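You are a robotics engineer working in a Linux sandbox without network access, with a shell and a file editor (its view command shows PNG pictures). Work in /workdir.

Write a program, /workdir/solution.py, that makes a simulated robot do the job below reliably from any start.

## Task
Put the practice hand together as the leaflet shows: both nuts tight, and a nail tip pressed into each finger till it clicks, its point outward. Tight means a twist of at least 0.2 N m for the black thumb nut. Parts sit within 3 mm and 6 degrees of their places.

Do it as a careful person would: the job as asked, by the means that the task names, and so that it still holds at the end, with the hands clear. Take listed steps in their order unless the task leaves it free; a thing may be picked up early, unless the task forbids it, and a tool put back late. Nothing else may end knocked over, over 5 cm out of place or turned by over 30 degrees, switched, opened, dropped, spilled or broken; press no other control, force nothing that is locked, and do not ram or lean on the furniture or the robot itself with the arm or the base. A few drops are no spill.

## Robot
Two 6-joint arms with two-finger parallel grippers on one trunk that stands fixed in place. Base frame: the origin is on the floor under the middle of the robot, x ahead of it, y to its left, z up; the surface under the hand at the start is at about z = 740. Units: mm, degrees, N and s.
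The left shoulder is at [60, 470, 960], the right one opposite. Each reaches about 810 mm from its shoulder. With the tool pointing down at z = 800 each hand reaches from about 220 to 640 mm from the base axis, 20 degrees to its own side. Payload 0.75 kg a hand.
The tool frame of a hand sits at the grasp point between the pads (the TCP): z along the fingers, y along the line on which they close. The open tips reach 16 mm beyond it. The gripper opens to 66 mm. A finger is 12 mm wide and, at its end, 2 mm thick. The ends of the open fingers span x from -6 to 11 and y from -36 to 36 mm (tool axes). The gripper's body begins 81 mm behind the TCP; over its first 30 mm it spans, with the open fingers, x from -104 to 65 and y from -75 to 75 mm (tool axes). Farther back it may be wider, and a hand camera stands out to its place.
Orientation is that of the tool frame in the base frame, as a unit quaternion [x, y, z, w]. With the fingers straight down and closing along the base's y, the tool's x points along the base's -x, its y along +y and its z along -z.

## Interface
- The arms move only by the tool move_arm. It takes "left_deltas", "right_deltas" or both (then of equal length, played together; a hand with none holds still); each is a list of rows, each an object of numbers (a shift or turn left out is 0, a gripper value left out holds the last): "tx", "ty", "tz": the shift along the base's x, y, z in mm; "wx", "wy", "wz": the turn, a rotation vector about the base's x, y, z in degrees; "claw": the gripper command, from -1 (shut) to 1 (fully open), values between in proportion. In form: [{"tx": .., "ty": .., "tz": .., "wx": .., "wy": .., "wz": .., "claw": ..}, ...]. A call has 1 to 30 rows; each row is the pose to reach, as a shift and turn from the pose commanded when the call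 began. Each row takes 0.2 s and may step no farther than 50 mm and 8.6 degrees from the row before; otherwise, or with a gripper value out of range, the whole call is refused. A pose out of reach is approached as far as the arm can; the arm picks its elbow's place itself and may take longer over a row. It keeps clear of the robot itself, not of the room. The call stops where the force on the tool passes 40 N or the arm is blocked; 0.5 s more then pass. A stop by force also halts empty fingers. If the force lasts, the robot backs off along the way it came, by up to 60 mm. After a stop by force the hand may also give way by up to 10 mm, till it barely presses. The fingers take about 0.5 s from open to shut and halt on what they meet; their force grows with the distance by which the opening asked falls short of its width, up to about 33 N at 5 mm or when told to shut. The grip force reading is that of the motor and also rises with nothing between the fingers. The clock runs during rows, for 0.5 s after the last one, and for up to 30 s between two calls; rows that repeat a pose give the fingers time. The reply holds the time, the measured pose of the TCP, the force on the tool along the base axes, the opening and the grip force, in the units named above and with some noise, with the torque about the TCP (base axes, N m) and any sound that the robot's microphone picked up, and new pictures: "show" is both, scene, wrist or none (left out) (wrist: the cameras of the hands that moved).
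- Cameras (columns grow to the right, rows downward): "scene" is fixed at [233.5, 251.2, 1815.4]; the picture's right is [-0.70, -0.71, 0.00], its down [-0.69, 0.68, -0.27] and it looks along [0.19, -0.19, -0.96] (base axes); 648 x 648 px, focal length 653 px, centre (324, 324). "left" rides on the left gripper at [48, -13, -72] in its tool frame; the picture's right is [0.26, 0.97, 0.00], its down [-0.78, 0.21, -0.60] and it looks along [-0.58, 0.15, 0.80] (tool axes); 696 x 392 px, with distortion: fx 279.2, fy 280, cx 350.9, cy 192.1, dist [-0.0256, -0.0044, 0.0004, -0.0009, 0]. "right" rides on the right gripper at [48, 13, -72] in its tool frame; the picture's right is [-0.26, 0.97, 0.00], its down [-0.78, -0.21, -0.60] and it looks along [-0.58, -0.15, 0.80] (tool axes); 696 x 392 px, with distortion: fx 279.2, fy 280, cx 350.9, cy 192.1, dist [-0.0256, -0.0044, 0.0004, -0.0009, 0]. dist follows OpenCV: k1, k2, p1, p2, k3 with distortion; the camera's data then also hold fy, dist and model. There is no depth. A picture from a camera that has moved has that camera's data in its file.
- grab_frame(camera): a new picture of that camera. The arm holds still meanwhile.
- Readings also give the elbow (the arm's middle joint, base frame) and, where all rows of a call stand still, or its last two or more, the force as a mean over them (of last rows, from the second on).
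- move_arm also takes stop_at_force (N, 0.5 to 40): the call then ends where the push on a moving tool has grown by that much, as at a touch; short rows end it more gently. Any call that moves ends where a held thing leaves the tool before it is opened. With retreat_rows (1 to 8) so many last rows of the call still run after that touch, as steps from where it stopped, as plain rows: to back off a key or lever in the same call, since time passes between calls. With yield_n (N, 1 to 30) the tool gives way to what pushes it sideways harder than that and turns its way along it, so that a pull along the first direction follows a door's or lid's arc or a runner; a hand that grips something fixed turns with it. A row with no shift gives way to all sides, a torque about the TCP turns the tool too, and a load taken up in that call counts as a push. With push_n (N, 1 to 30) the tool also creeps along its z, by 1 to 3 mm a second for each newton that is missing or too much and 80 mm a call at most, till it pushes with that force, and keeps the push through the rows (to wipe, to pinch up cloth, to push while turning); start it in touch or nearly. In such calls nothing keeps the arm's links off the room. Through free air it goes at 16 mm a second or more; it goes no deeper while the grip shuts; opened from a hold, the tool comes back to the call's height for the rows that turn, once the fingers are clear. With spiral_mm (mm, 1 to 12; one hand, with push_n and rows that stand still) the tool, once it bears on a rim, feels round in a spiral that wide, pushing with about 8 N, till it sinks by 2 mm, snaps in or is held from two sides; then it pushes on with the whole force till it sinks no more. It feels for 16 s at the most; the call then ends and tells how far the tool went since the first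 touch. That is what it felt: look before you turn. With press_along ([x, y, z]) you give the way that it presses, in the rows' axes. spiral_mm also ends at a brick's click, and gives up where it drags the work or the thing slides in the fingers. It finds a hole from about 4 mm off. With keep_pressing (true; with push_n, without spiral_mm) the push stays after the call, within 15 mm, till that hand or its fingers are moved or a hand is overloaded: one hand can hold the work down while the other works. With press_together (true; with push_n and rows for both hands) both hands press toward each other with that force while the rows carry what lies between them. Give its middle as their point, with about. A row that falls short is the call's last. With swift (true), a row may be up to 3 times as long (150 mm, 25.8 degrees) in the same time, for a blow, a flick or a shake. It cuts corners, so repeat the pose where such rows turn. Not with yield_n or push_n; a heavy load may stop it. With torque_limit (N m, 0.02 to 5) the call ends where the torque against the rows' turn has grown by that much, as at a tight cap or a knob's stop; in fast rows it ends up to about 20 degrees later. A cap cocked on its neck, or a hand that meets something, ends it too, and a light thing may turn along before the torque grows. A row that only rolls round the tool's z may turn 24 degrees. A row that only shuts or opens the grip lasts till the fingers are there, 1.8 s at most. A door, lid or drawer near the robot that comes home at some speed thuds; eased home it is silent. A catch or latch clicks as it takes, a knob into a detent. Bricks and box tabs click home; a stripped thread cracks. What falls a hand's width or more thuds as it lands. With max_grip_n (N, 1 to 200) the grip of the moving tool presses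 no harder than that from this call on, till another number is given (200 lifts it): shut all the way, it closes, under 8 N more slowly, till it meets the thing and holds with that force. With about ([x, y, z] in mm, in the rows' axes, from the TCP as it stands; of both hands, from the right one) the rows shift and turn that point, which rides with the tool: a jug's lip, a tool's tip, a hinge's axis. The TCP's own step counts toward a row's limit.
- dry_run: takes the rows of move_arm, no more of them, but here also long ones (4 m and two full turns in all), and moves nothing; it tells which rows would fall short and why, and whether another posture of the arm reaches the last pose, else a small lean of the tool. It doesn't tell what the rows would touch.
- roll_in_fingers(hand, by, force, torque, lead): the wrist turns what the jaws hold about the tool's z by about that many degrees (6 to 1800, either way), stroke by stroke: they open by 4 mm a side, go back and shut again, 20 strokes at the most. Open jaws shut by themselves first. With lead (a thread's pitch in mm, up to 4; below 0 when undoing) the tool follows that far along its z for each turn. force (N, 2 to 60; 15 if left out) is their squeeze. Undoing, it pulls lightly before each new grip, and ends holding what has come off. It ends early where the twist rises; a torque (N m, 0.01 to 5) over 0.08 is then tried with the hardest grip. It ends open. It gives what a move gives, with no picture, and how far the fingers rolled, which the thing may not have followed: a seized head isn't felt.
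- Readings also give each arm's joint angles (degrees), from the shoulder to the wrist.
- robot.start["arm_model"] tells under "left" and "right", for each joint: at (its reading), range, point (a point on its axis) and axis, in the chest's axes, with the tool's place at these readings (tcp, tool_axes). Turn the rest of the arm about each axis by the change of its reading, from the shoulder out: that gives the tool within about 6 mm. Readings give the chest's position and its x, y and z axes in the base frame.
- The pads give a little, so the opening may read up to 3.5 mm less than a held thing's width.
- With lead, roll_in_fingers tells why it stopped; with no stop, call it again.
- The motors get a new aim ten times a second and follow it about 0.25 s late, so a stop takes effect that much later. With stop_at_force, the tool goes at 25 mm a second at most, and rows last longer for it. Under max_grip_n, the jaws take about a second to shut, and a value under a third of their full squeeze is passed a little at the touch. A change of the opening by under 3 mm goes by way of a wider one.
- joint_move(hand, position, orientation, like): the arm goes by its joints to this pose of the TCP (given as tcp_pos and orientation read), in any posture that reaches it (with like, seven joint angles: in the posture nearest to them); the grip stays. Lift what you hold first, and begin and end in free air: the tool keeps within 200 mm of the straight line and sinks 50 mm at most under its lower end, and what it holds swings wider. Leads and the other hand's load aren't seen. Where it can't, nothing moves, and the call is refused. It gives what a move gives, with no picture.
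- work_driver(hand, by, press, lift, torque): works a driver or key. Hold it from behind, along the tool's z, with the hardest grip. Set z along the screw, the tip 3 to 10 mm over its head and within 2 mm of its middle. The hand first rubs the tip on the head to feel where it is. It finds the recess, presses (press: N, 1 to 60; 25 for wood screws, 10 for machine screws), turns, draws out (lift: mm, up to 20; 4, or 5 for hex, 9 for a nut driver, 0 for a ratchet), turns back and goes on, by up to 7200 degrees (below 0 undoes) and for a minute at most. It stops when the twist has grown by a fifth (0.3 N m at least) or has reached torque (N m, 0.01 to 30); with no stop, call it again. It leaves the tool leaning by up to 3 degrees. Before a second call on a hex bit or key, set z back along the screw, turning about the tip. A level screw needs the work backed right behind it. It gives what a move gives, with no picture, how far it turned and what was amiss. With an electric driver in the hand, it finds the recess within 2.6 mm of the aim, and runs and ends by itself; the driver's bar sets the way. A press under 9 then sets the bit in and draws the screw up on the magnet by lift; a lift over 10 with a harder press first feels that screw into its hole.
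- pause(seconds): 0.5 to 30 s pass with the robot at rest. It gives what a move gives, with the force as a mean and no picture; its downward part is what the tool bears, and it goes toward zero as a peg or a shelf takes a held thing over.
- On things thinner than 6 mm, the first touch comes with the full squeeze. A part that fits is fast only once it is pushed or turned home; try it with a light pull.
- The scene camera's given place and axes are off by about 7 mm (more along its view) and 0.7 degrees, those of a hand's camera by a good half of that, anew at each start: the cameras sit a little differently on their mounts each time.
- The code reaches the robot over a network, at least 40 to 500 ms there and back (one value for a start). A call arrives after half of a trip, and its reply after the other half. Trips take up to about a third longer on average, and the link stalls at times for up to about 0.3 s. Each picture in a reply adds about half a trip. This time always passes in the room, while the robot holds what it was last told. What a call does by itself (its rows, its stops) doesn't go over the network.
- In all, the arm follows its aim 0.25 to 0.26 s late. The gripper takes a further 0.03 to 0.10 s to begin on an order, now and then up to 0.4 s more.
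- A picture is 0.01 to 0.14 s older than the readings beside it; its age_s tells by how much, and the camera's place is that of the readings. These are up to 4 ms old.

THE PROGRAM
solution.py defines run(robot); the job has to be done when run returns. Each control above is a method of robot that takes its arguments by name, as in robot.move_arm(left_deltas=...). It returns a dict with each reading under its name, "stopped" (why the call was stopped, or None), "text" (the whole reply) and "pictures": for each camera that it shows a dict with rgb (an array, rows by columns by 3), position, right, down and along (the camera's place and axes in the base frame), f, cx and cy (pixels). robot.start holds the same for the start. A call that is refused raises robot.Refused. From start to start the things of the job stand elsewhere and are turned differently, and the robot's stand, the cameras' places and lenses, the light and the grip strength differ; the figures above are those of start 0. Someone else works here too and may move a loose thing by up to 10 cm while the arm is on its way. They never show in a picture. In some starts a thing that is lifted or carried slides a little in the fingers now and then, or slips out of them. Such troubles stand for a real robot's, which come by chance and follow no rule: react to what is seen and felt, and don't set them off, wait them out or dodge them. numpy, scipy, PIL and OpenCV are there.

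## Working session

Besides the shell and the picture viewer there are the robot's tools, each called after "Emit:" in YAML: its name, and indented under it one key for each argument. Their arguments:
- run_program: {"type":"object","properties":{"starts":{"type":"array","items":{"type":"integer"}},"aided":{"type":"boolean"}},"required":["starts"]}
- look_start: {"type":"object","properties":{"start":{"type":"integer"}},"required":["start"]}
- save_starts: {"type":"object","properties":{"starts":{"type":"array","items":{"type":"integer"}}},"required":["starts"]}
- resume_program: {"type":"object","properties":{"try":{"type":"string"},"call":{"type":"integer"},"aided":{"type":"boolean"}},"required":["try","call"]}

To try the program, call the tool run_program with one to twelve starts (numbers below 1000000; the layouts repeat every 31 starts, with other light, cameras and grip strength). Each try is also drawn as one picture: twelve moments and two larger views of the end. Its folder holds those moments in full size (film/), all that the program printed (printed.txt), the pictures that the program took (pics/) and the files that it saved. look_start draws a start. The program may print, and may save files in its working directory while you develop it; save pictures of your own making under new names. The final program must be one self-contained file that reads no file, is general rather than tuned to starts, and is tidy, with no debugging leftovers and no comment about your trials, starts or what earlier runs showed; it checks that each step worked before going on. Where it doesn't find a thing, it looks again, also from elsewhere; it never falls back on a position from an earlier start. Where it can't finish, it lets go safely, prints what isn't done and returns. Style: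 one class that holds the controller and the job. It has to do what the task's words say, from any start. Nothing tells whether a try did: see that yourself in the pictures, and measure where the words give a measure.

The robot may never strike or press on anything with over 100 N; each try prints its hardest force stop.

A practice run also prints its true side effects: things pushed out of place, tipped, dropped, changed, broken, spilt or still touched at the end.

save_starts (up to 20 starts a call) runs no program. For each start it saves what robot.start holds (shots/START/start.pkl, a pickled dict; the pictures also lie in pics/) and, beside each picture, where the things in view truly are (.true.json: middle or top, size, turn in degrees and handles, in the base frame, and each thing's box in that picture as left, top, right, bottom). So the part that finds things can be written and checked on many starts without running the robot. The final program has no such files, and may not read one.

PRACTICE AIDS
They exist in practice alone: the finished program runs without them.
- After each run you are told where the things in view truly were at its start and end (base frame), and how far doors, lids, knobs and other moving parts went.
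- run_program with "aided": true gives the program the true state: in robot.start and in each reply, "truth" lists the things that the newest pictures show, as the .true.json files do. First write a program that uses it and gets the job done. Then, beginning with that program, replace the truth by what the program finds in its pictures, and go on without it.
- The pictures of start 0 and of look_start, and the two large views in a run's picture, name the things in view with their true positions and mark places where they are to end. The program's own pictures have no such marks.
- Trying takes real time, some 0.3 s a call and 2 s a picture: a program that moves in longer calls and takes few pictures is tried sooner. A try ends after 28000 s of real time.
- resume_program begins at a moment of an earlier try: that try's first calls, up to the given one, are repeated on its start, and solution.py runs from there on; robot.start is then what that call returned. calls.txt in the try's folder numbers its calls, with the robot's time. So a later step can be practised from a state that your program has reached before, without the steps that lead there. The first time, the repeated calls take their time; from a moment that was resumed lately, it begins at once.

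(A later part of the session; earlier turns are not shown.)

```bash
cd /workdir && cat dev/p4_find.py; cat dev/t18.py dev/t17.py dev/ed.py
```

```text
# ---------------------------------------------------------------- finding things

VIEW_SLACK = loose(0.3, 0.3, 0.3, 0.07, 0.07, 0.07)
CELL = 1.5
MAP_CORNER = np.array([TABLE_FRONT - 20, -TABLE_SIDE])
MAP_SHAPE = (int(2 * TABLE_SIDE / CELL), int((TABLE_BACK + 70 - TABLE_FRONT) / CELL))


def colour_classes(rgb):
    """How much each pixel looks like blue, white, skin, purple and red, from 0 to 1."""
    red, green, blue = np.moveaxis(np.log(np.maximum(rgb, 0) + np.maximum(rgb - 200, 0) ** 2 / 70 + 12), -1, 0)

    def above(value, limit):
        return np.clip(0.5 + (value - limit) / 0.08, 0, 1)

    classes = {BLUE: above(blue - red, 0.26) * above(green - red, 0.07), RED: above(red - green, 0.72),
               PURPLE: above(red - green, 0.1) * above(blue - green, 0.22) * above(blue - red, -0.1)}
    classes[RED] *= 1 - classes[PURPLE]
    classes[SKIN] = above(red - green, 0.125) * above(red - blue, 0.2) * (1 - classes[RED])
    classes[WHITE] = np.clip(1 - sum(classes.values()), 0, 1)
    return classes


def find_mat(view):
    """The pose of the middle of the mat's top, from a picture that shows most of it."""
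    blue = colour_classes(view.rgb * np.float32([1.1, 1, 1]))[BLUE] * (view.rgb[..., 2] > 50)
    cells = np.stack(np.meshgrid(np.arange(-400, 400, 5), np.arange(-700, 700, 5), 0), axis=-1)[:, :, 0]
    best, guess = 0.2, None
    for yaw in range(-30, 31, 2):
        frame = flat(500, 0, MAT_TOP, yaw)
        share = cv2.blur(sample(blue, project(view, carry(frame, cells))[0]), tuple((MAT_SIZE / 5).astype(int)))
        if share.max() > best:
            best, guess = share.max(), frame @ pose(cells.reshape(-1, 3)[share.argmax()])
    if guess is None:
        return None
    return fit([view], MAT, guess, loose(40, 40, 0.001, 0.001, 0.001, 4), spans=(25, 10, 5)).pose


def grid_marks(view, mat, span):
    """Marks on the lines printed on the mat, with the light ridges found beside them."""
    points, ways = [], []
    for axis in (0, 1):
        ticks = [np.linspace(-size / 2, size / 2, 2 * cells + 1)[int(index == axis)::2]
                 for index, (size, cells) in enumerate(zip(GRID_SIZE, GRID_CELLS))]
        points.append(np.stack(np.meshgrid(*ticks, 0), axis=-1).reshape(-1, 3))
        ways.append(np.tile(np.eye(3)[axis], (len(points[-1]), 1)))
    points, ways = np.vstack(points), np.vstack(ways)
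    pixels, depth = project(view, carry(mat, points))
    steep = unit(view.pose[:3, 3] - carry(mat, points))[:, 2] > 0.6
    keep = steep & (depth > 30) & (sample(view.clear, pixels) > 0.99)
    if keep.sum() < 10:
        return None
    along = project(view, carry(mat, points + ways))[0] - pixels
    marks = Record(points=points[keep], pixels=pixels[keep], normal=unit(along[keep]) @ [[0, 1], [-1, 0]])
    steps, colours, clear = cross_sections(view, marks, span, np.linspace(-5, 5, 7))
    light = colours.mean(axis=2)
    bare = ((colour_classes(colours)[BLUE] > 0.5) & clear).all(axis=1, keepdims=True)
    ridge = light[:, 3:-3] - (light[:, :-6] + light[:, 6:]) / 2
    marks.offset, height = peaks(ridge * bare, steps[3:-3], 1.0)
    marks.trust = np.minimum(height / 5, 1) * height / np.maximum(height[:, :1], 1e-6)
    return marks


def calibrate(arm, views, mat, span, with_grid=False):
    """Adjusts an arm's errors till its jaws and the mat lie in its pictures where they show."""
    mat_marks, jaw_marks = [], []
    for view in views:
        close = Record(**vars(view))
        close.pose, close.clear = camera_mount(arm, arm.errors), np.ones_like(view.clear)
        for form, frame in jaw_bodies(pose(), view.opening, JAWS):
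            marks = outline(close, form, frame, jaw_bodies(pose(), view.opening, JAW_BASES), 100)
            if marks:
                jaw_marks.append((close, find_edges(close, marks, min(span, 4) if mat is not None else span), frame))
        place_view(view, arm)
        if mat is not None:
            marks = outline(view, MAT, mat, [])
            lines = with_grid and grid_marks(view, mat, span)
            mat_marks += [(view, found) for found in (marks and find_edges(view, marks, span), lines) if found]
    for width in span * np.array([0.9, 0.6, 0.45, 0.35]):
        terms = []
        for view, marks, frame in jaw_marks:
            view.pose = camera_mount(arm, arm.errors)
            slopes = np.eye(len(arm.errors))[MOUNT]
            terms.append((slopes, len(jaw_marks) * loose(0.2, 0.2, 0.2, 0.2, 0.2, 0.2),
                          *equations(view, marks, frame, view.pose[:3, 3], width if mat is None else 1.2)))
        for view, marks in mat_marks:
            view.pose, slopes = camera_slopes(arm, arm.errors, view.joints)
            terms.append((slopes, VIEW_SLACK, *equations(view, marks, mat, view.pose[:3, 3], width)))
        certainty = np.diag(ERROR_SIGMAS ** -2)
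        pull = -certainty @ arm.errors
        for slopes, slack, own_certainty, own_pull in terms:
            damped = slopes.T @ np.linalg.inv(np.eye(6) + own_certainty @ slack)
            certainty, pull = certainty + damped @ own_certainty @ slopes, pull - damped @ own_pull
        arm.errors += np.linalg.solve(certainty, pull)
    return np.mean([np.mean(abs(marks.miss[marks.trust[:, 0] > 0.5]) < 1.5) for _, marks in mat_marks
                    if marks.trust.max() > 0.5] or 0)


def place_view(view, arm):
    """Gives a hand camera's picture its true pose, and blanks the jaws in it."""
    view.tool = true_tool(arm.shoulder, arm.errors, view.joints)
    view.pose = view.tool @ camera_mount(arm, arm.errors)
    covered = np.ones(view.clear.shape, np.uint8)
    covered[1:-1, 1:-1] = 0
    for form, frame in jaw_bodies(view.tool, view.opening, JAWS + JAW_BASES):
        corners = project(view, carry(frame, form.points))[0]
        cv2.fillConvexPoly(covered, cv2.convexHull(corners.round().astype(np.int32)), 1)
    view.clear = 1 - cv2.dilate(covered, np.ones((7, 7), np.uint8)).astype(np.float32)


def ground_under(slabs, points):
    """Height under each point of the table or of the (pose of the top, size) slabs that lie on it."""
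    heights = np.full(points.shape[:-1], TABLE_TOP)
    for top, size in slabs:
        heights[(abs(carry(inverse(top), points)[..., :2]) < size / 2).all(axis=-1)] = top[2, 3]
    return heights


def colour_maps(views, slabs, height):
    """The table from above, as a map for each tint: 1 where it shows, -1 where it doesn't, 0 unseen."""
    mat = slabs[0][0]
    cells = np.stack(np.meshgrid(*map(np.arange, MAP_SHAPE[::-1])), axis=-1) * CELL + MAP_CORNER
    points = carry(mat, np.dstack([cells, np.zeros(MAP_SHAPE)]))
    points[..., 2] = cv2.blur(ground_under(slabs, points), (15, 15)) + height
    maps, total = {}, np.full(MAP_SHAPE, 1e-12, np.float32)
    for view in views:
        pixels, depth = project(view, points)
        sight = points - view.pose[:3, 3]
        floor = cells[..., 0] - sight @ mat[:3, 0] * height / sight[..., 2] < TABLE_FRONT
        seen = (sample(view.clear, pixels) > 0.99) & (depth > 30)
        weight = (seen * (-sight[..., 2] / norm(sight, axis=2)) ** 16 * (200 / sight[..., 2]) ** 4).astype(np.float32)
        rgb = sample(view.rgb, pixels)
        classes = colour_classes(rgb)
        classes[SKIN] *= ~floor
        light = rgb.max(axis=2) + 5
        for tint, size, limit in ((HOLE, 7, 0.25), (BLACK, 27, 0.3)):
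            around = cv2.morphologyEx(light, cv2.MORPH_CLOSE, np.ones((size, size), np.uint8))
            classes[tint] = np.clip((1 - light / around - limit) / 0.2, 0, 1)
        classes[BLACK] *= 1 - classes[BLUE] - classes[PURPLE] - classes[RED]
        classes[WHITE] *= 1 - classes[BLACK]
        for tint, share in classes.items():
            maps[tint] = maps.get(tint, 0) + weight * (2 * share - 1)
        total += weight
    return {tint: (votes / total).astype(np.float32) for tint, votes in maps.items()}


def vacancy(mat, outlines):
    """A map of the table that is 0 within the outlines of sets of points, and 1 elsewhere."""
    vacant = np.ones(MAP_SHAPE, np.uint8)
    for points in outlines:
        corners = (carry(inverse(mat), points)[:, :2] - MAP_CORNER) / CELL
        cv2.fillConvexPoly(vacant, cv2.convexHull(corners.round().astype(np.int32)), 0)
    return vacant


def stencils(form, axes, cell):
    """Weights over a body seen from above, for each tint. They sum to one on a perfect match."""
    half = int((norm(form.points @ axes[:2].T, axis=1).max() + 9) / cell)
    canvas = np.zeros((2 * half + 1, 2 * half + 1), np.uint8)
    for tint, points in sorted(form.pieces, key=lambda piece: (piece[1] @ axes[2]).max()):
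        corners = ((points @ axes[:2].T / cell + half) * 16).round().astype(np.int32)
        cv2.fillConvexPoly(canvas, cv2.convexHull(corners), int(tint), shift=4)
    masks = {tint: canvas == tint for tint in set(form.tints) - {STEEL}}
    weights = {tint: mask / np.sqrt(mask.sum()) for tint, mask in masks.items() if mask.any()}
    ring = (cv2.dilate(canvas, np.ones((7, 7), np.uint8)) > 0) & (canvas == 0)
    if set(weights) != {WHITE, HOLE}:
        weights[form.tints[0]] -= ring / np.sqrt(ring.sum())
    total = sum(abs(weight).sum() for weight in weights.values())
    return {tint: (weight / total).astype(np.float32) for tint, weight in weights.items()}


def likely_places(maps, vacant, mat, kind, side, count):
    """The poses on the table at which a kind of thing, turned onto one side, matches the colour maps best."""
    form = FORMS[kind]
    coarse = 1 + int(form.radius / 65)
    maps = {tint: np.ascontiguousarray(cv2.blur(maps[tint], (coarse | 1,) * 2)[::coarse, ::coarse])
            for tint in set(form.tints) - {STEEL}}
    best, heading = 0, 0
    for yaw in range(0, 360, 360 if kind in ROUND and side[2, 2] > 0.9 else 6 if form.radius > 25 else 15):
        score = sum(cv2.filter2D(maps[tint], -1, weights, borderType=cv2.BORDER_CONSTANT)
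                    for tint, weights in stencils(form, rz(yaw) @ side, CELL * coarse).items())
        best, heading = np.maximum(best, score), np.where(score > best, yaw, heading)
    places, best = [], best * vacant[::coarse, ::coarse]
    while len(places) < count and best.max() > 0.4:
        row, column = np.unravel_index(best.argmax(), best.shape)
        spot = np.array([column, row]) * CELL * coarse + MAP_CORNER
        places.append(mat @ pose([*spot, 0], rz(heading[row, column]) @ side))
        cv2.circle(best, (int(column), int(row)), 13, 0, -1)
    return places


def lying_poses(form, slabs, frame):
    """The ways in which a body may lie here, flat or tipped over a slab's edge, each with its spread."""
    points = carry(frame, form.points)
    grounds = np.unique(ground_under(slabs, points))
    rocking = 0.3 if tilt_of(frame) < 5 else 8
    ways = [(shifted(frame, UP * (ground - points[:, 2].min())), loose(6, 6, 0.5, rocking, rocking, 6))
            for ground in grounds[[0, -1]]]
    if len(grounds) == 1:
        return ways[:1]
    top, size = next(slab for slab in slabs if slab[0][2, 3] == grounds[-1])
    middle, drop = carry(frame, form.middle), np.ptp(grounds)
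    local = carry(inverse(top), middle)[:2]
    axis = np.argmax(abs(local) - size / 2)
    outward = top[:3, axis] * np.sign(local[axis])
    overhang = abs(local[axis]) - size[axis] / 2
    extent = ((points - middle) @ outward).max()
    ways = [way for way, possible in zip(ways, (overhang > extent - 6, overhang < 0.2 * extent + 4)) if possible]
    for lying in {max(extent + overhang + change, 1.5 * drop) for change in ((-6, 0) if extent < 25 else (0,))}:
        if lying > 0.6 * extent:
            axes = turn(np.cross(UP, outward) * np.arcsin(drop / lying) / RAD)
            tipped = pose(middle, axes) @ shifted(frame, -middle)
            lowest = carry(tipped, form.points)[:, 2].min()
            ways.append((shifted(tipped, UP * (grounds[0] - lowest)), loose(6, 6, 1.2, 6, 6, 6)))
    return ways


def best_views(views, form, frame, count):
    """The pictures that show a body best."""
    def worth(view):
        pixels, depth = project(view, carry(frame, form.points))
        shown = ((sample(view.clear, pixels) > 0.99) & (depth > 20)).mean()
        sight = view.pose[:3, 3] - frame[:3, 3]
        return shown ** 2 * sight[2] / norm(sight) ** 2

    return [view for view in sorted(views, key=worth, reverse=True)[:count] if worth(view) > 0]


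def gap(first, second, enough=25.0):
    """About how far apart two (shape, pose) bodies are; below zero if they overlap."""
    apart = norm(carry(first[1], first[0].middle) - carry(second[1], second[0].middle))
    if apart > first[0].radius + second[0].radius + enough:
        return enough
    least = enough
    for (form, frame), (other, other_frame) in ((first, second), (second, first)):
        points = carry(inverse(other_frame) @ frame, form.samples)
        points = points[(abs(points - other.middle) < other.half + least).all(axis=1)]
        if len(points):
            heights = points @ other.planes[:, :3].T + other.planes[:, 3]
            least = min(least, np.maximum.reduceat(heights, other.starts, axis=1).min())
    return least
from t17 import *
for s in map(int,sys.argv[1:]) if sys.argv[1:] else range(31):
    b=world(s); out=[]; b.say=lambda *a:0; t=time.time(); r0=b.rest.pose
    if s==15:
        f=[t for t in b.things if t.kind=='long finger'][0]; f.pose=f.pose@pose(f.form.middle+[0,0,0],rx(90))@pose(-f.form.middle)
    for k in range(9):
        d=b.plan_drag()
        if not d: break
        if d[1]:
            m=b.plan(d[1][0],None,[(b.rest.form,p) for p in d[0][::-2]]); out.append(f'~{m.thing.kind[:3]}{m.cost:.0f}')
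            if m.cost>=50: break
            m.thing.pose=m.goal
        else: b.rest.pose=d[0][-1]; out.append(f'D{len(d[0])-1}')
    for step in b.steps:
      for k in range(5):
        c=[th for th in b.things if th.kind==step.kind and not th.step]
        if not c: out.append('?'+step.kind); step.part=Record(pose=b.seat_of(step)); break
        m=min((b.plan(th,step) for th in c),key=lambda m:m.cost)
        if m.cost>=50: out.append(step.name.upper()+'!!'); m.goal=b.seat_of(step); m.turn=1
        elif m.cost>3.5 or m.turn is None: out.append(f"{step.name[:3]+step.kind[-3:]}{m.cost:.0f}"+'>'*(m.turn is None))
        m.thing.pose=flat(*m.goal[:2,3],746 if abs(m.goal[1,3])<400 else 740,yaw_of(m.goal)) if m.turn is None else m.goal
        if m.turn is not None: m.thing.step=step; step.part=m.thing; break
    print(s,twist_between(r0,b.rest.pose)[[0,1,5]].round(),' '.join(out),f'{time.time()-t:.0f}s',flush=True)
from R import *
from c5 import truth,matpose
import time
KIND={'hand rest':'rest','round riser':'riser','finger bolster':'bolster','palm shell':'palm','practice thumb':'thumb','medium practice finger':'medium finger','long practice finger':'long finger','short practice finger':'short finger','domed hand shell':'dome','black thumb nut':'nut','red nail tip':'nail'}
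def world(s):
    b=object.__new__(Quiet); b.mat=shifted(matpose(s),6*UP); b.steps=leaflet_steps(); b.things=[]; b.dice=np.random.default_rng(0); b.mishaps=0
    b.arms=[Record(name=h,shoulder=np.array([60,470*SIDE[h],960.]),errors=np.zeros(22),held=None) for h in HANDS]
    for t in truth(s):
        k=KIND.get(t['name'])
        if not k or k=='nail': continue
        f=FORMS[k]; P=flat(*t['centre'],t['yaw']-(0 if k=='bolster' else 90))@pose(-f.middle)
        b.things.append(Record(kind=k,form=f,pose=P,step=None))
    for h in HOLDER_PLACES: b.things.append(Record(kind='nail',form=FORMS['nail'],pose=b.mat@h,step=None))
    b.rest=[t for t in b.things if t.kind=='rest'][0]
    return b
if __name__=='__main__':
  for s in map(int,sys.argv[1:]) if sys.argv[1:] else range(31):
    b=world(s); out=[]; b.say=lambda *a: out.append(' '.join(' '.join(str(x).split()) for x in a[1:6])+' '+''.join(k[0] for k in a[7]))
    t=time.time(); r0=b.rest.pose
    for k in range(4):
        d=b.plan_drag()
        if not d: break
        b.rest.pose=d[0][-1]; b.things=[t for t in b.things if not any(t is o for o in d[1])]
    print(s,b.where(r0)[[0,1,3]].round(),'|'.join(out[:-1]),'=>',out[-1].split()[0],twist_between(r0,b.rest.pose)[[0,1,5]].round(),round((time.time()-t)/len(out),1))
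def path(n):
    import glob; return glob.glob(f'/workdir/dev/p{n}_*.py')[0]
def sub(n,a,b,new):
    p=path(n); s=open(p).read(); i=s.index(a); j=s.index(b,i+1) if b else len(s); open(p,'w').write(s[:i]+new+s[j:])
def rep(n,a,new):
    p=path(n); s=open(p).read(); assert a in s,a; open(p,'w').write(s.replace(a,new))
```

```bash
cd /workdir && cat dev/p2_vision.py; cat dev/R.py dev/sm.py dev/res.py
```

```text
# ---------------------------------------------------------------- fitting shapes to pictures

TABLE, BLUE, WHITE, SKIN, PURPLE, RED, BLACK, HOLE, STEEL, JAW = range(10)
TINTS = np.array([[170, 170, 170], [85, 115, 155], [200, 200, 200], [205, 160, 138], [105, 72, 150],
                  [165, 30, 38], [35, 35, 38], [25, 22, 22], [110, 110, 110], [18, 18, 18]], float)


def contrast_table():
    """For each pair of tints, the colour direction that tells them apart whatever the shading."""
    step = TINTS[:, None] - TINTS[None]
    grey = step.mean(axis=2, keepdims=True)
    dark = TINTS.max(axis=1) < 50
    share = np.where(dark[:, None] | dark[None], 1.0, 0.08)[..., None]
    table = unit(step - grey + share * grey + 1e-6)
    either_way = (norm(step - grey, axis=2) < 15) & (dark[:, None] == dark[None])
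    table[either_way] = 3 ** -0.5
    return table, either_way


CONTRAST, EITHER_WAY = contrast_table()


def shape(*pieces):
    """A rigid body made of convex pieces, each given as (tint, corner points)."""
    planes, starts, ends, faces, owner = [], [], [], [], []
    for index, (_, points) in enumerate(pieces):
        hull = ConvexHull(points)
        starts.append(sum(map(len, planes)))
        planes.append(np.unique(hull.equations.round(4), axis=0))
        face, slot = np.nonzero(hull.neighbors > np.arange(len(hull.neighbors))[:, None])
        pair = np.stack([hull.equations[face, :3], hull.equations[hull.neighbors[face, slot], :3]], axis=1)
        corners = np.stack([hull.simplices[face, (slot + 1) % 3], hull.simplices[face, (slot + 2) % 3]], axis=1)
        for (a, b), normals in zip(hull.points[corners], pair):
            if normals[0] @ normals[1] < 0.99999:
                cuts = np.linspace(a, b, int(norm(b - a) / 12) + 2)
                ends += zip(cuts[:-1], cuts[1:])
                faces += [normals] * (len(cuts) - 1)
                owner += [index] * (len(cuts) - 1)
    points = np.vstack([points for _, points in pieces])
    middle = (points.min(axis=0) + points.max(axis=0)) / 2
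    return Record(pieces=pieces, planes=np.vstack(planes).astype(np.float32), starts=np.array(starts),
                  ends=np.array(ends), faces=np.array(faces), owner=np.array(owner),
                  tints=np.array([tint for tint, _ in pieces]), points=points,
                  samples=np.unique(np.reshape(ends, (-1, 3)).round(), axis=0),
                  middle=middle, half=np.ptp(points, axis=0) / 2, radius=norm(points - middle, axis=1).max())


def project(view, points):
    """Pixels and depths of points given in the base frame."""
    local = (np.asarray(points, float) - view.pose[:3, 3]) @ view.pose[:3, :3]
    depth = local[..., 2]
    return local[..., :2] / np.maximum(depth, 1)[..., None] * view.focal + view.centre, depth


def rays(view, pixels):
    """Lines of sight through pixels, scaled to a depth of one."""
    plane = (np.asarray(pixels, float) - view.centre) / view.focal
    return np.concatenate([plane, np.ones_like(plane[..., :1])], axis=-1) @ view.pose[:3, :3].T


def on_level(view, pixels, height):
    sight = rays(view, pixels)
    reach = (height - view.pose[2, 3]) / np.minimum(sight[..., 2:], -1e-3)
    return view.pose[:3, 3] + sight * reach


def sample(image, pixels):
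    pixels = np.asarray(pixels, np.float32)
    grid = pixels.reshape(len(pixels), -1, 2)
    return cv2.remap(image, grid, None, cv2.INTER_LINEAR).reshape(pixels.shape[:-1] + image.shape[2:])


def cast(view, pixels, bodies):
    """For each pixel: depth, body, piece and tint of the nearest of the (shape, pose) bodies."""
    sight, eye = rays(view, pixels), view.pose[:3, 3]
    heading = unit(sight)
    depth = np.full(len(sight), np.inf)
    body, piece, tint = np.full(len(sight), -1), np.full(len(sight), -1), np.full(len(sight), TABLE)
    for index, (form, frame) in enumerate(bodies):
        offset = carry(frame, form.middle) - eye
        near = np.nonzero(offset @ offset - np.maximum(heading @ offset, 0) ** 2 < form.radius ** 2)[0]
        if not len(near):
            continue
        gap = -(form.planes[:, :3] @ carry(inverse(frame), eye) + form.planes[:, 3]).astype(np.float32)
        slope = (sight[near] @ frame[:3, :3]).astype(np.float32) @ form.planes[:, :3].T
        slope[slope == 0] = 1e-9
        reach = gap / slope
        enter = np.maximum.reduceat(np.where(slope < 0, reach, 0), form.starts, axis=1)
        leave = np.minimum.reduceat(np.where(slope > 0, reach, 1e9), form.starts, axis=1)
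        enter[enter >= leave] = np.inf
        closer = enter.min(axis=1) < depth[near]
        near, first = near[closer], enter.argmin(axis=1)[closer]
        depth[near], body[near], piece[near] = enter.min(axis=1)[closer], index, first
        tint[near] = form.tints[first]
    return depth, body, piece, tint


def outline(view, form, frame, others, count=260):
    """Points on the edges of a body that ought to show in the picture, or None."""
    eye = carry(inverse(frame), view.pose[:3, 3])
    facing = np.einsum('ijk,ik->ij', form.faces, unit(eye - form.ends[:, 0]))
    rim = (facing[:, 0] > 0) != (facing[:, 1] > 0)
    sharp = np.einsum('ij,ij->i', form.faces[:, 0], form.faces[:, 1]) < 0.3
    crease = sharp & (facing.min(axis=1) > 0) & (form.faces[:, :, 2].max(axis=1) > 0.9)
    crease &= ~np.isin(form.tints[form.owner], (HOLE, JAW, STEEL))
    corners, depth = project(view, carry(frame, form.ends))
    size = np.array(view.rgb.shape[1::-1])
    framed = ((corners > -30) & (corners < size + 30)).all(axis=(1, 2)) & (depth.min(axis=1) > 20)
    chosen = np.nonzero((rim | crease) & framed)[0]
    if not len(chosen):
        return None
    length = norm(corners[chosen, 1] - corners[chosen, 0], axis=1) + 1e-9
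    total = np.cumsum(length)
    marks = np.arange(0.5, total[-1], max(2.0, total[-1] / count))
    if not len(marks):
        return None
    slot = np.searchsorted(total, marks)
    edge, part = chosen[slot], ((total[slot] - marks) / length[slot])[:, None]
    points = form.ends[edge, 0] * part + form.ends[edge, 1] * (1 - part)
    pixels, depth = project(view, carry(frame, points))
    normal = unit(corners[edge, 1] - corners[edge, 0]) @ [[0, 1], [-1, 0]]
    faces = form.faces[edge]
    top = faces[np.arange(len(edge)), faces[:, :, 2].argmax(axis=1)]
    outward = faces.sum(axis=1) - crease[edge, None] * 2 * top
    beyond = project(view, carry(frame, points + 0.1 * outward))[0] - pixels
    normal *= np.where((beyond * normal).sum(axis=1) < 0, -1, 1)[:, None]
    found = cast(view, np.vstack([pixels - 0.4 * normal, pixels + 1.5 * normal]), [(form, frame)] + others)
    (_, far), (body, next_body), (piece, next_piece), (tint, next_tint) = (np.split(a, 2) for a in found)
    same_piece = (next_body == 0) & (next_piece == piece)
    keep = (body == 0) & (piece == form.owner[edge]) & (crease[edge] == same_piece)
    keep &= same_piece | (far > depth - 4)
    keep &= same_piece | (tint != next_tint) | (far > depth + 6)
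    keep &= sample(view.clear, pixels) > 0.99
    if keep.sum() < 6:
        return None
    # An upright white face takes on the colour of what it stands on.
    upright = faces[np.arange(len(edge)), facing[edge].argmax(axis=1)] @ frame[2, :3] < 0.5
    next_tint[upright & (tint == WHITE) & (next_tint == BLUE)] = WHITE
    return Record(points=points[keep], pixels=pixels[keep], normal=normal[keep], piece=piece[keep],
                  tint=tint[keep], colour=CONTRAST[tint, next_tint][keep],
                  faint=EITHER_WAY[tint, next_tint][keep])


def peaks(response, steps, floor):
    """Places and heights of the three best maxima of each row."""
    left, middle, right = response[:, :-2], response[:, 1:-1], response[:, 2:]
    height = np.where((middle > left) & (middle >= right) & (middle > floor), middle, 0)
    place = steps[1:-1] + 0.5 * (right - left) / np.maximum(2 * middle - left - right, 1e-6) * (steps[1] - steps[0])
    best = np.argsort(-height, axis=1)[:, :3]
    height, place = np.take_along_axis(height, best, 1), np.take_along_axis(place, best, 1)
    return np.where(height > 0, place, 1e3), height


def cross_sections(view, marks, span, sides):
    """Steps across each mark, the colours met there and whether the picture is clear there."""
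    steps = np.arange(-span - 1.5, span + 1.6, 0.5)
    across = marks.pixels[:, None] + steps[:, None] * marks.normal[:, None]
    along = (marks.normal @ [[0, 1], [-1, 0]])[:, None]
    colours = sum(sample(view.rgb, across + side * along) for side in sides) / len(sides)
    return steps, colours, sample(view.clear, across) > 0.99


def find_edges(view, marks, span):
    """Looks across each mark for the colour step that belongs there."""
    steps, colours, clear = cross_sections(view, marks, span, (-1, 0, 1))
    profile = np.einsum('ijk,ik->ij', colours, marks.colour)
    drop = profile[:, :-4] + profile[:, 1:-3] - profile[:, 3:-1] - profile[:, 4:]
    drop = np.where(marks.faint[:, None], abs(drop), drop) * clear[:, 2:-2]
    marks.offset, height = peaks(drop, steps[2:-2], 7.0)
    marks.trust = np.minimum(height / 20, 1) * (height / np.maximum(height[:, :1], 1e-6)) ** 1.5
    marks.trust *= np.where(marks.faint, 0.6, 1)[:, None]
    return marks


def equations(view, marks, frame, about, width):
    """Normal equations for the twist about a point that puts a body's marks on the edges found."""
    rows = np.arange(len(marks.points))
    points = carry(frame, marks.points)
    pixels, depth = project(view, points)
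    miss = marks.offset - ((pixels - marks.pixels) * marks.normal).sum(axis=1)[:, None]
    weight = marks.trust / (1 + (miss / width) ** 2) ** 2
    best = weight.argmax(axis=1)
    marks.miss = miss[rows, best]
    plane = (pixels - view.centre) / view.focal
    pull = np.c_[marks.normal, -(marks.normal * plane).sum(axis=1)] @ view.pose[:3, :3].T
    pull *= (view.focal / np.maximum(depth, 20))[:, None]
    slopes = np.c_[pull, np.cross(points - about, pull) * RAD]
    weighted = slopes.T * weight[rows, best] * min(1, 120 / len(rows)) / max(1, width) ** 2
    return weighted @ slopes, weighted @ marks.miss


def fit(views, form, prior, spread, others=(), spans=(10, 4, 2.5)):
    """Fits a body to pictures. `spread` is the covariance of the prior pose's twist."""
    frame, stiffness = prior, np.linalg.inv(spread)
    for span in spans:
        seen = [(view, outline(view, form, frame, list(others))) for view in views]
        seen = [(view, find_edges(view, marks, span)) for view, marks in seen if marks]
        if not seen:
            return Record(pose=prior, spread=spread, score=0.0, count=0)
        for width in span * np.array([0.9, 0.6, 0.45, 0.35]):
            terms = [equations(view, marks, frame, frame[:3, 3], width) for view, marks in seen]
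            certainty, pull = map(sum, zip(*terms))
            frame = twisted(frame, np.linalg.solve(certainty + stiffness,
                                                   pull + stiffness @ twist_between(frame, prior)))
    miss, tint, faint = (np.concatenate([getattr(marks, name) for _, marks in seen])
                         for name in ('miss', 'tint', 'faint'))
    weights = np.where(faint, 0.4, 1) / np.sqrt(np.bincount(tint)[tint])
    return Record(pose=frame, spread=np.linalg.inv(certainty + stiffness), count=len(miss),
                  score=np.average(1 / (1 + (miss / 1.2) ** 4), weights=weights))


def loose(*sigmas):
    return np.diag(np.square(sigmas, dtype=float))


def lens_maps(picture):
    """Where each pixel of the undistorted picture lies in the raw one."""
    height, width = picture['rgb'].shape[:2]
    focal, cx, cy = picture['f'], picture['cx'], picture['cy']
    raw = np.array([[focal, 0, cx], [0, picture.get('fy', focal), cy], [0, 0, 1]])
    ideal = np.array([[focal, 0, cx], [0, focal, cy], [0, 0, 1]])
    bend = np.array(picture.get('dist', np.zeros(5)), float)
    return cv2.initUndistortRectifyMap(raw, bend, None, ideal, (width, height), cv2.CV_32FC1)


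def camera_pose(picture):
    left, _, right = np.linalg.svd(np.array([picture['right'], picture['down'], picture['along']], float).T)
    return pose(picture['position'], left @ right)


def white_balance(rgb):
    """Channel gains that make the table and the other greyish things grey."""
    colours = cv2.blur(rgb.astype(np.float32), (5, 5))[::4, ::4].reshape(-1, 3) + 1
    colours = colours[(colours[:, 1] > 90) & (colours.max(axis=1) < 235)]
    cast_of = np.log(colours / colours[:, 1:2])
    middle = np.array([0.05, 0, -0.1])
    for radius in (0.2, 0.1, 0.06):
        near = norm(cast_of - middle, axis=1) < radius
        if near.any():
            middle = np.median(cast_of[near], axis=0)
    return np.exp(-middle).astype(np.float32)


def make_view(picture, maps, gains):
    raw = picture['rgb'].astype(np.float32)
    rgb = raw * (1 + (gains - 1) * np.minimum((255 - raw.min(axis=2, keepdims=True)) / 20, 1))
    red, green, blue = np.moveaxis(rgb, 2, 0)
    clipped = raw[..., 0] > 250
    red[clipped] = np.maximum(red, green * (green / (blue + 1)) ** 1.4)[clipped]
    rgb = cv2.remap(rgb, *maps, cv2.INTER_CUBIC)
    clear = np.zeros(rgb.shape[:2], np.float32)
    clear[3:-3, 3:-3] = 1
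    return Record(rgb=cv2.GaussianBlur(rgb, (0, 0), 0.6), clear=clear, pose=camera_pose(picture),
                  focal=float(picture['f']), centre=np.array([picture['cx'], picture['cy']]) - 0.5)


from V import *
import json
class Run:
    def __init__(s,n,st=None):
        s.dir=rundir(n,st); d=pickle.load(open(s.dir+'/log.pkl','rb')); s.log=d['log']; s.start=d['start']; s.first=d.get('first',0)
        s.files={}
        for h in HANDS:
            fs=sorted([f for f in glob.glob(f'{s.dir}/pics/*_{h}.png') if not f.endswith(f'/000_{h}.png')],key=lambda f:int(f.split('/')[-1].split('_')[0]))
            idx=[i for i,l in enumerate(s.log) if h in l['pics']]
            for i,f in zip(idx,fs[len(fs)-len(idx):] if len(fs)>len(idx) else fs): s.files[i]=(h,f)
        s.maps={}
        s.idx=sorted(s.files)
        s.cal=next((l['after'] for l in s.log if l.get('after') and all(abs(e).sum()>0 for e in l['after']['errors'])),None)
    def arm(s,h,st):
        k=HANDS.index(h)
        return Record(name=h,shoulder=np.add(s.start['chest position'],s.start['arm_model'][h]['point'][1]),errors=st['errors'][k].copy(),mount=st['mounts'][k],gains=st['gains'][k])
    def view(s,i):
        h,f=s.files[i]; l=s.log[i]; st=l['after'] if all(abs(e).sum()>0 for e in l['after']['errors']) else s.cal
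        a=s.arm(h,st); p=json.load(open(f[:-4]+'.json')); p['rgb']=cv2.imread(f)[:,:,::-1]
        if h not in s.maps: s.maps[h]=lens_maps(p)
        v=make_view(p,s.maps[h],a.gains); v.joints=joints_for(a.shoulder,HandBuilder.read_pose(l['reply'],h)); v.opening=l['reply'][h+'_gripper_width']; place_view(v,a); v.arm=a; v.i=i
        return v
    def at(s,n):
        "view for trace tag [n ..]"
        return s.view(max(i for i in s.idx if i<n-s.first))
    def things(s,i,when='after'): return [(FORMS[t[0]],t[1]) for t in s.log[i][when]['things']]
    def show(s,ns,scale=1,box=None,cols=2,when='after',plain=False,gamma=1):
        ims=[]
        for n in ns:
            v=s.at(n); th=[] if plain else s.things(v.i,when)
            ims.append(draw2(v,th,scale,box,gamma))
        mont(ims,'/workdir/v/a.png',cols,1,list(ns))
    def builder(s,cls=None,n=None):
        b=object.__new__(cls or Quiet); st=s.cal if n is None else s.log[s.at(n).i]['after']
        b.mat=st['mat']; b.things=[]; b.steps=leaflet_steps(); b.rest=None; b.arms=[s.arm(h,st) for h in HANDS]
        for a in b.arms: a.held=None
        return b
def draw2(view,bodies,scale=1,box=None,gamma=1):
    im=draw(view,[],scale,box,gamma); o=np.zeros(2) if box is None else np.array(box[:2])
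    for k,b in enumerate(bodies):
        m=outline(view,b[0],b[1],bodies[:k]+bodies[k+1:],400)
        if m is None: continue
        for p in ((m.pixels-o+0.5)*scale-0.5)[::2 if scale<2 else 1]:
            x,y=np.round(p).astype(int)
            if 0<=x<im.shape[1] and 0<=y<im.shape[0]: im[y:y+1+(scale>2),x:x+1+(scale>2)]=(0,255,0)
    return im
class Quiet(HandBuilder):
    def say(self,*a): print(' '.join(' '.join(str(x).split()) for x in a))
    def where(self,T): return np.r_[T[:3,3],yaw_of(T),tilt_of(T)].round(1)
# summary of a run's traces: per move, attempts and troubles
import sys,glob,re
for f in sorted(glob.glob(f'/workdir/runs/{int(sys.argv[1]):03d}_start*/trace.txt')):
    if len(sys.argv)>2 and not any(f'_start{s}/' in f for s in sys.argv[2:]): continue
    out=[]; 
    for l in open(f):
        m=re.match(r'\[(\d+) (\d+)\] (.*)',l)
        if not m: out.append(['!'+l.strip()[:150],0,0]); continue
        t=m.group(3)
        if t.startswith('MOVE'):
            mm=re.match(r'MOVE (.*?) (-?[\d.]+) (left|right)',t); nm=mm.group(1).replace('nail of the ','N-').replace(' finger','').replace(' shell','')
            out.append([f"{m.group(1)}:{nm}({mm.group(3)[0]}{mm.group(2)}{' relay' if 'relay' in t else ''})",0,0])
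        elif t.startswith('approach') and out: out[-1][1]+=1
        elif t.startswith('enter') and out: out[-1][2]+=1
        elif t.startswith(('TROUBLE','TEXT','DRAG','TIGHT','DONE','NOT','NOTE')): out.append([f"<{m.group(1)} {t[:110]}>",0,0])
        last=m.group(2)
    print(f.split('/')[-2],last+'s:',' '.join(o[0]+(f"x{o[1]-1}/{o[2]}" if o[1]>2 else '') for o in out))
# usage: res.py RUN START CALL  -> appends the saved state to solution.py
import sys,pickle,zlib,base64
sys.path.insert(0,'/workdir/dev')
from L import rundir
d=pickle.load(open(rundir(sys.argv[1],sys.argv[2])+'/log.pkl','rb')); n=int(sys.argv[3])
blob=d['log'][n-d['first']-1]['blob']
open('/workdir/solution.py','a').write('\nRESUME=%r\n'%base64.b85encode(zlib.compress(pickle.dumps((n,d['start'],blob,d['log'][n-d['first']-1]['aims'])))))
```

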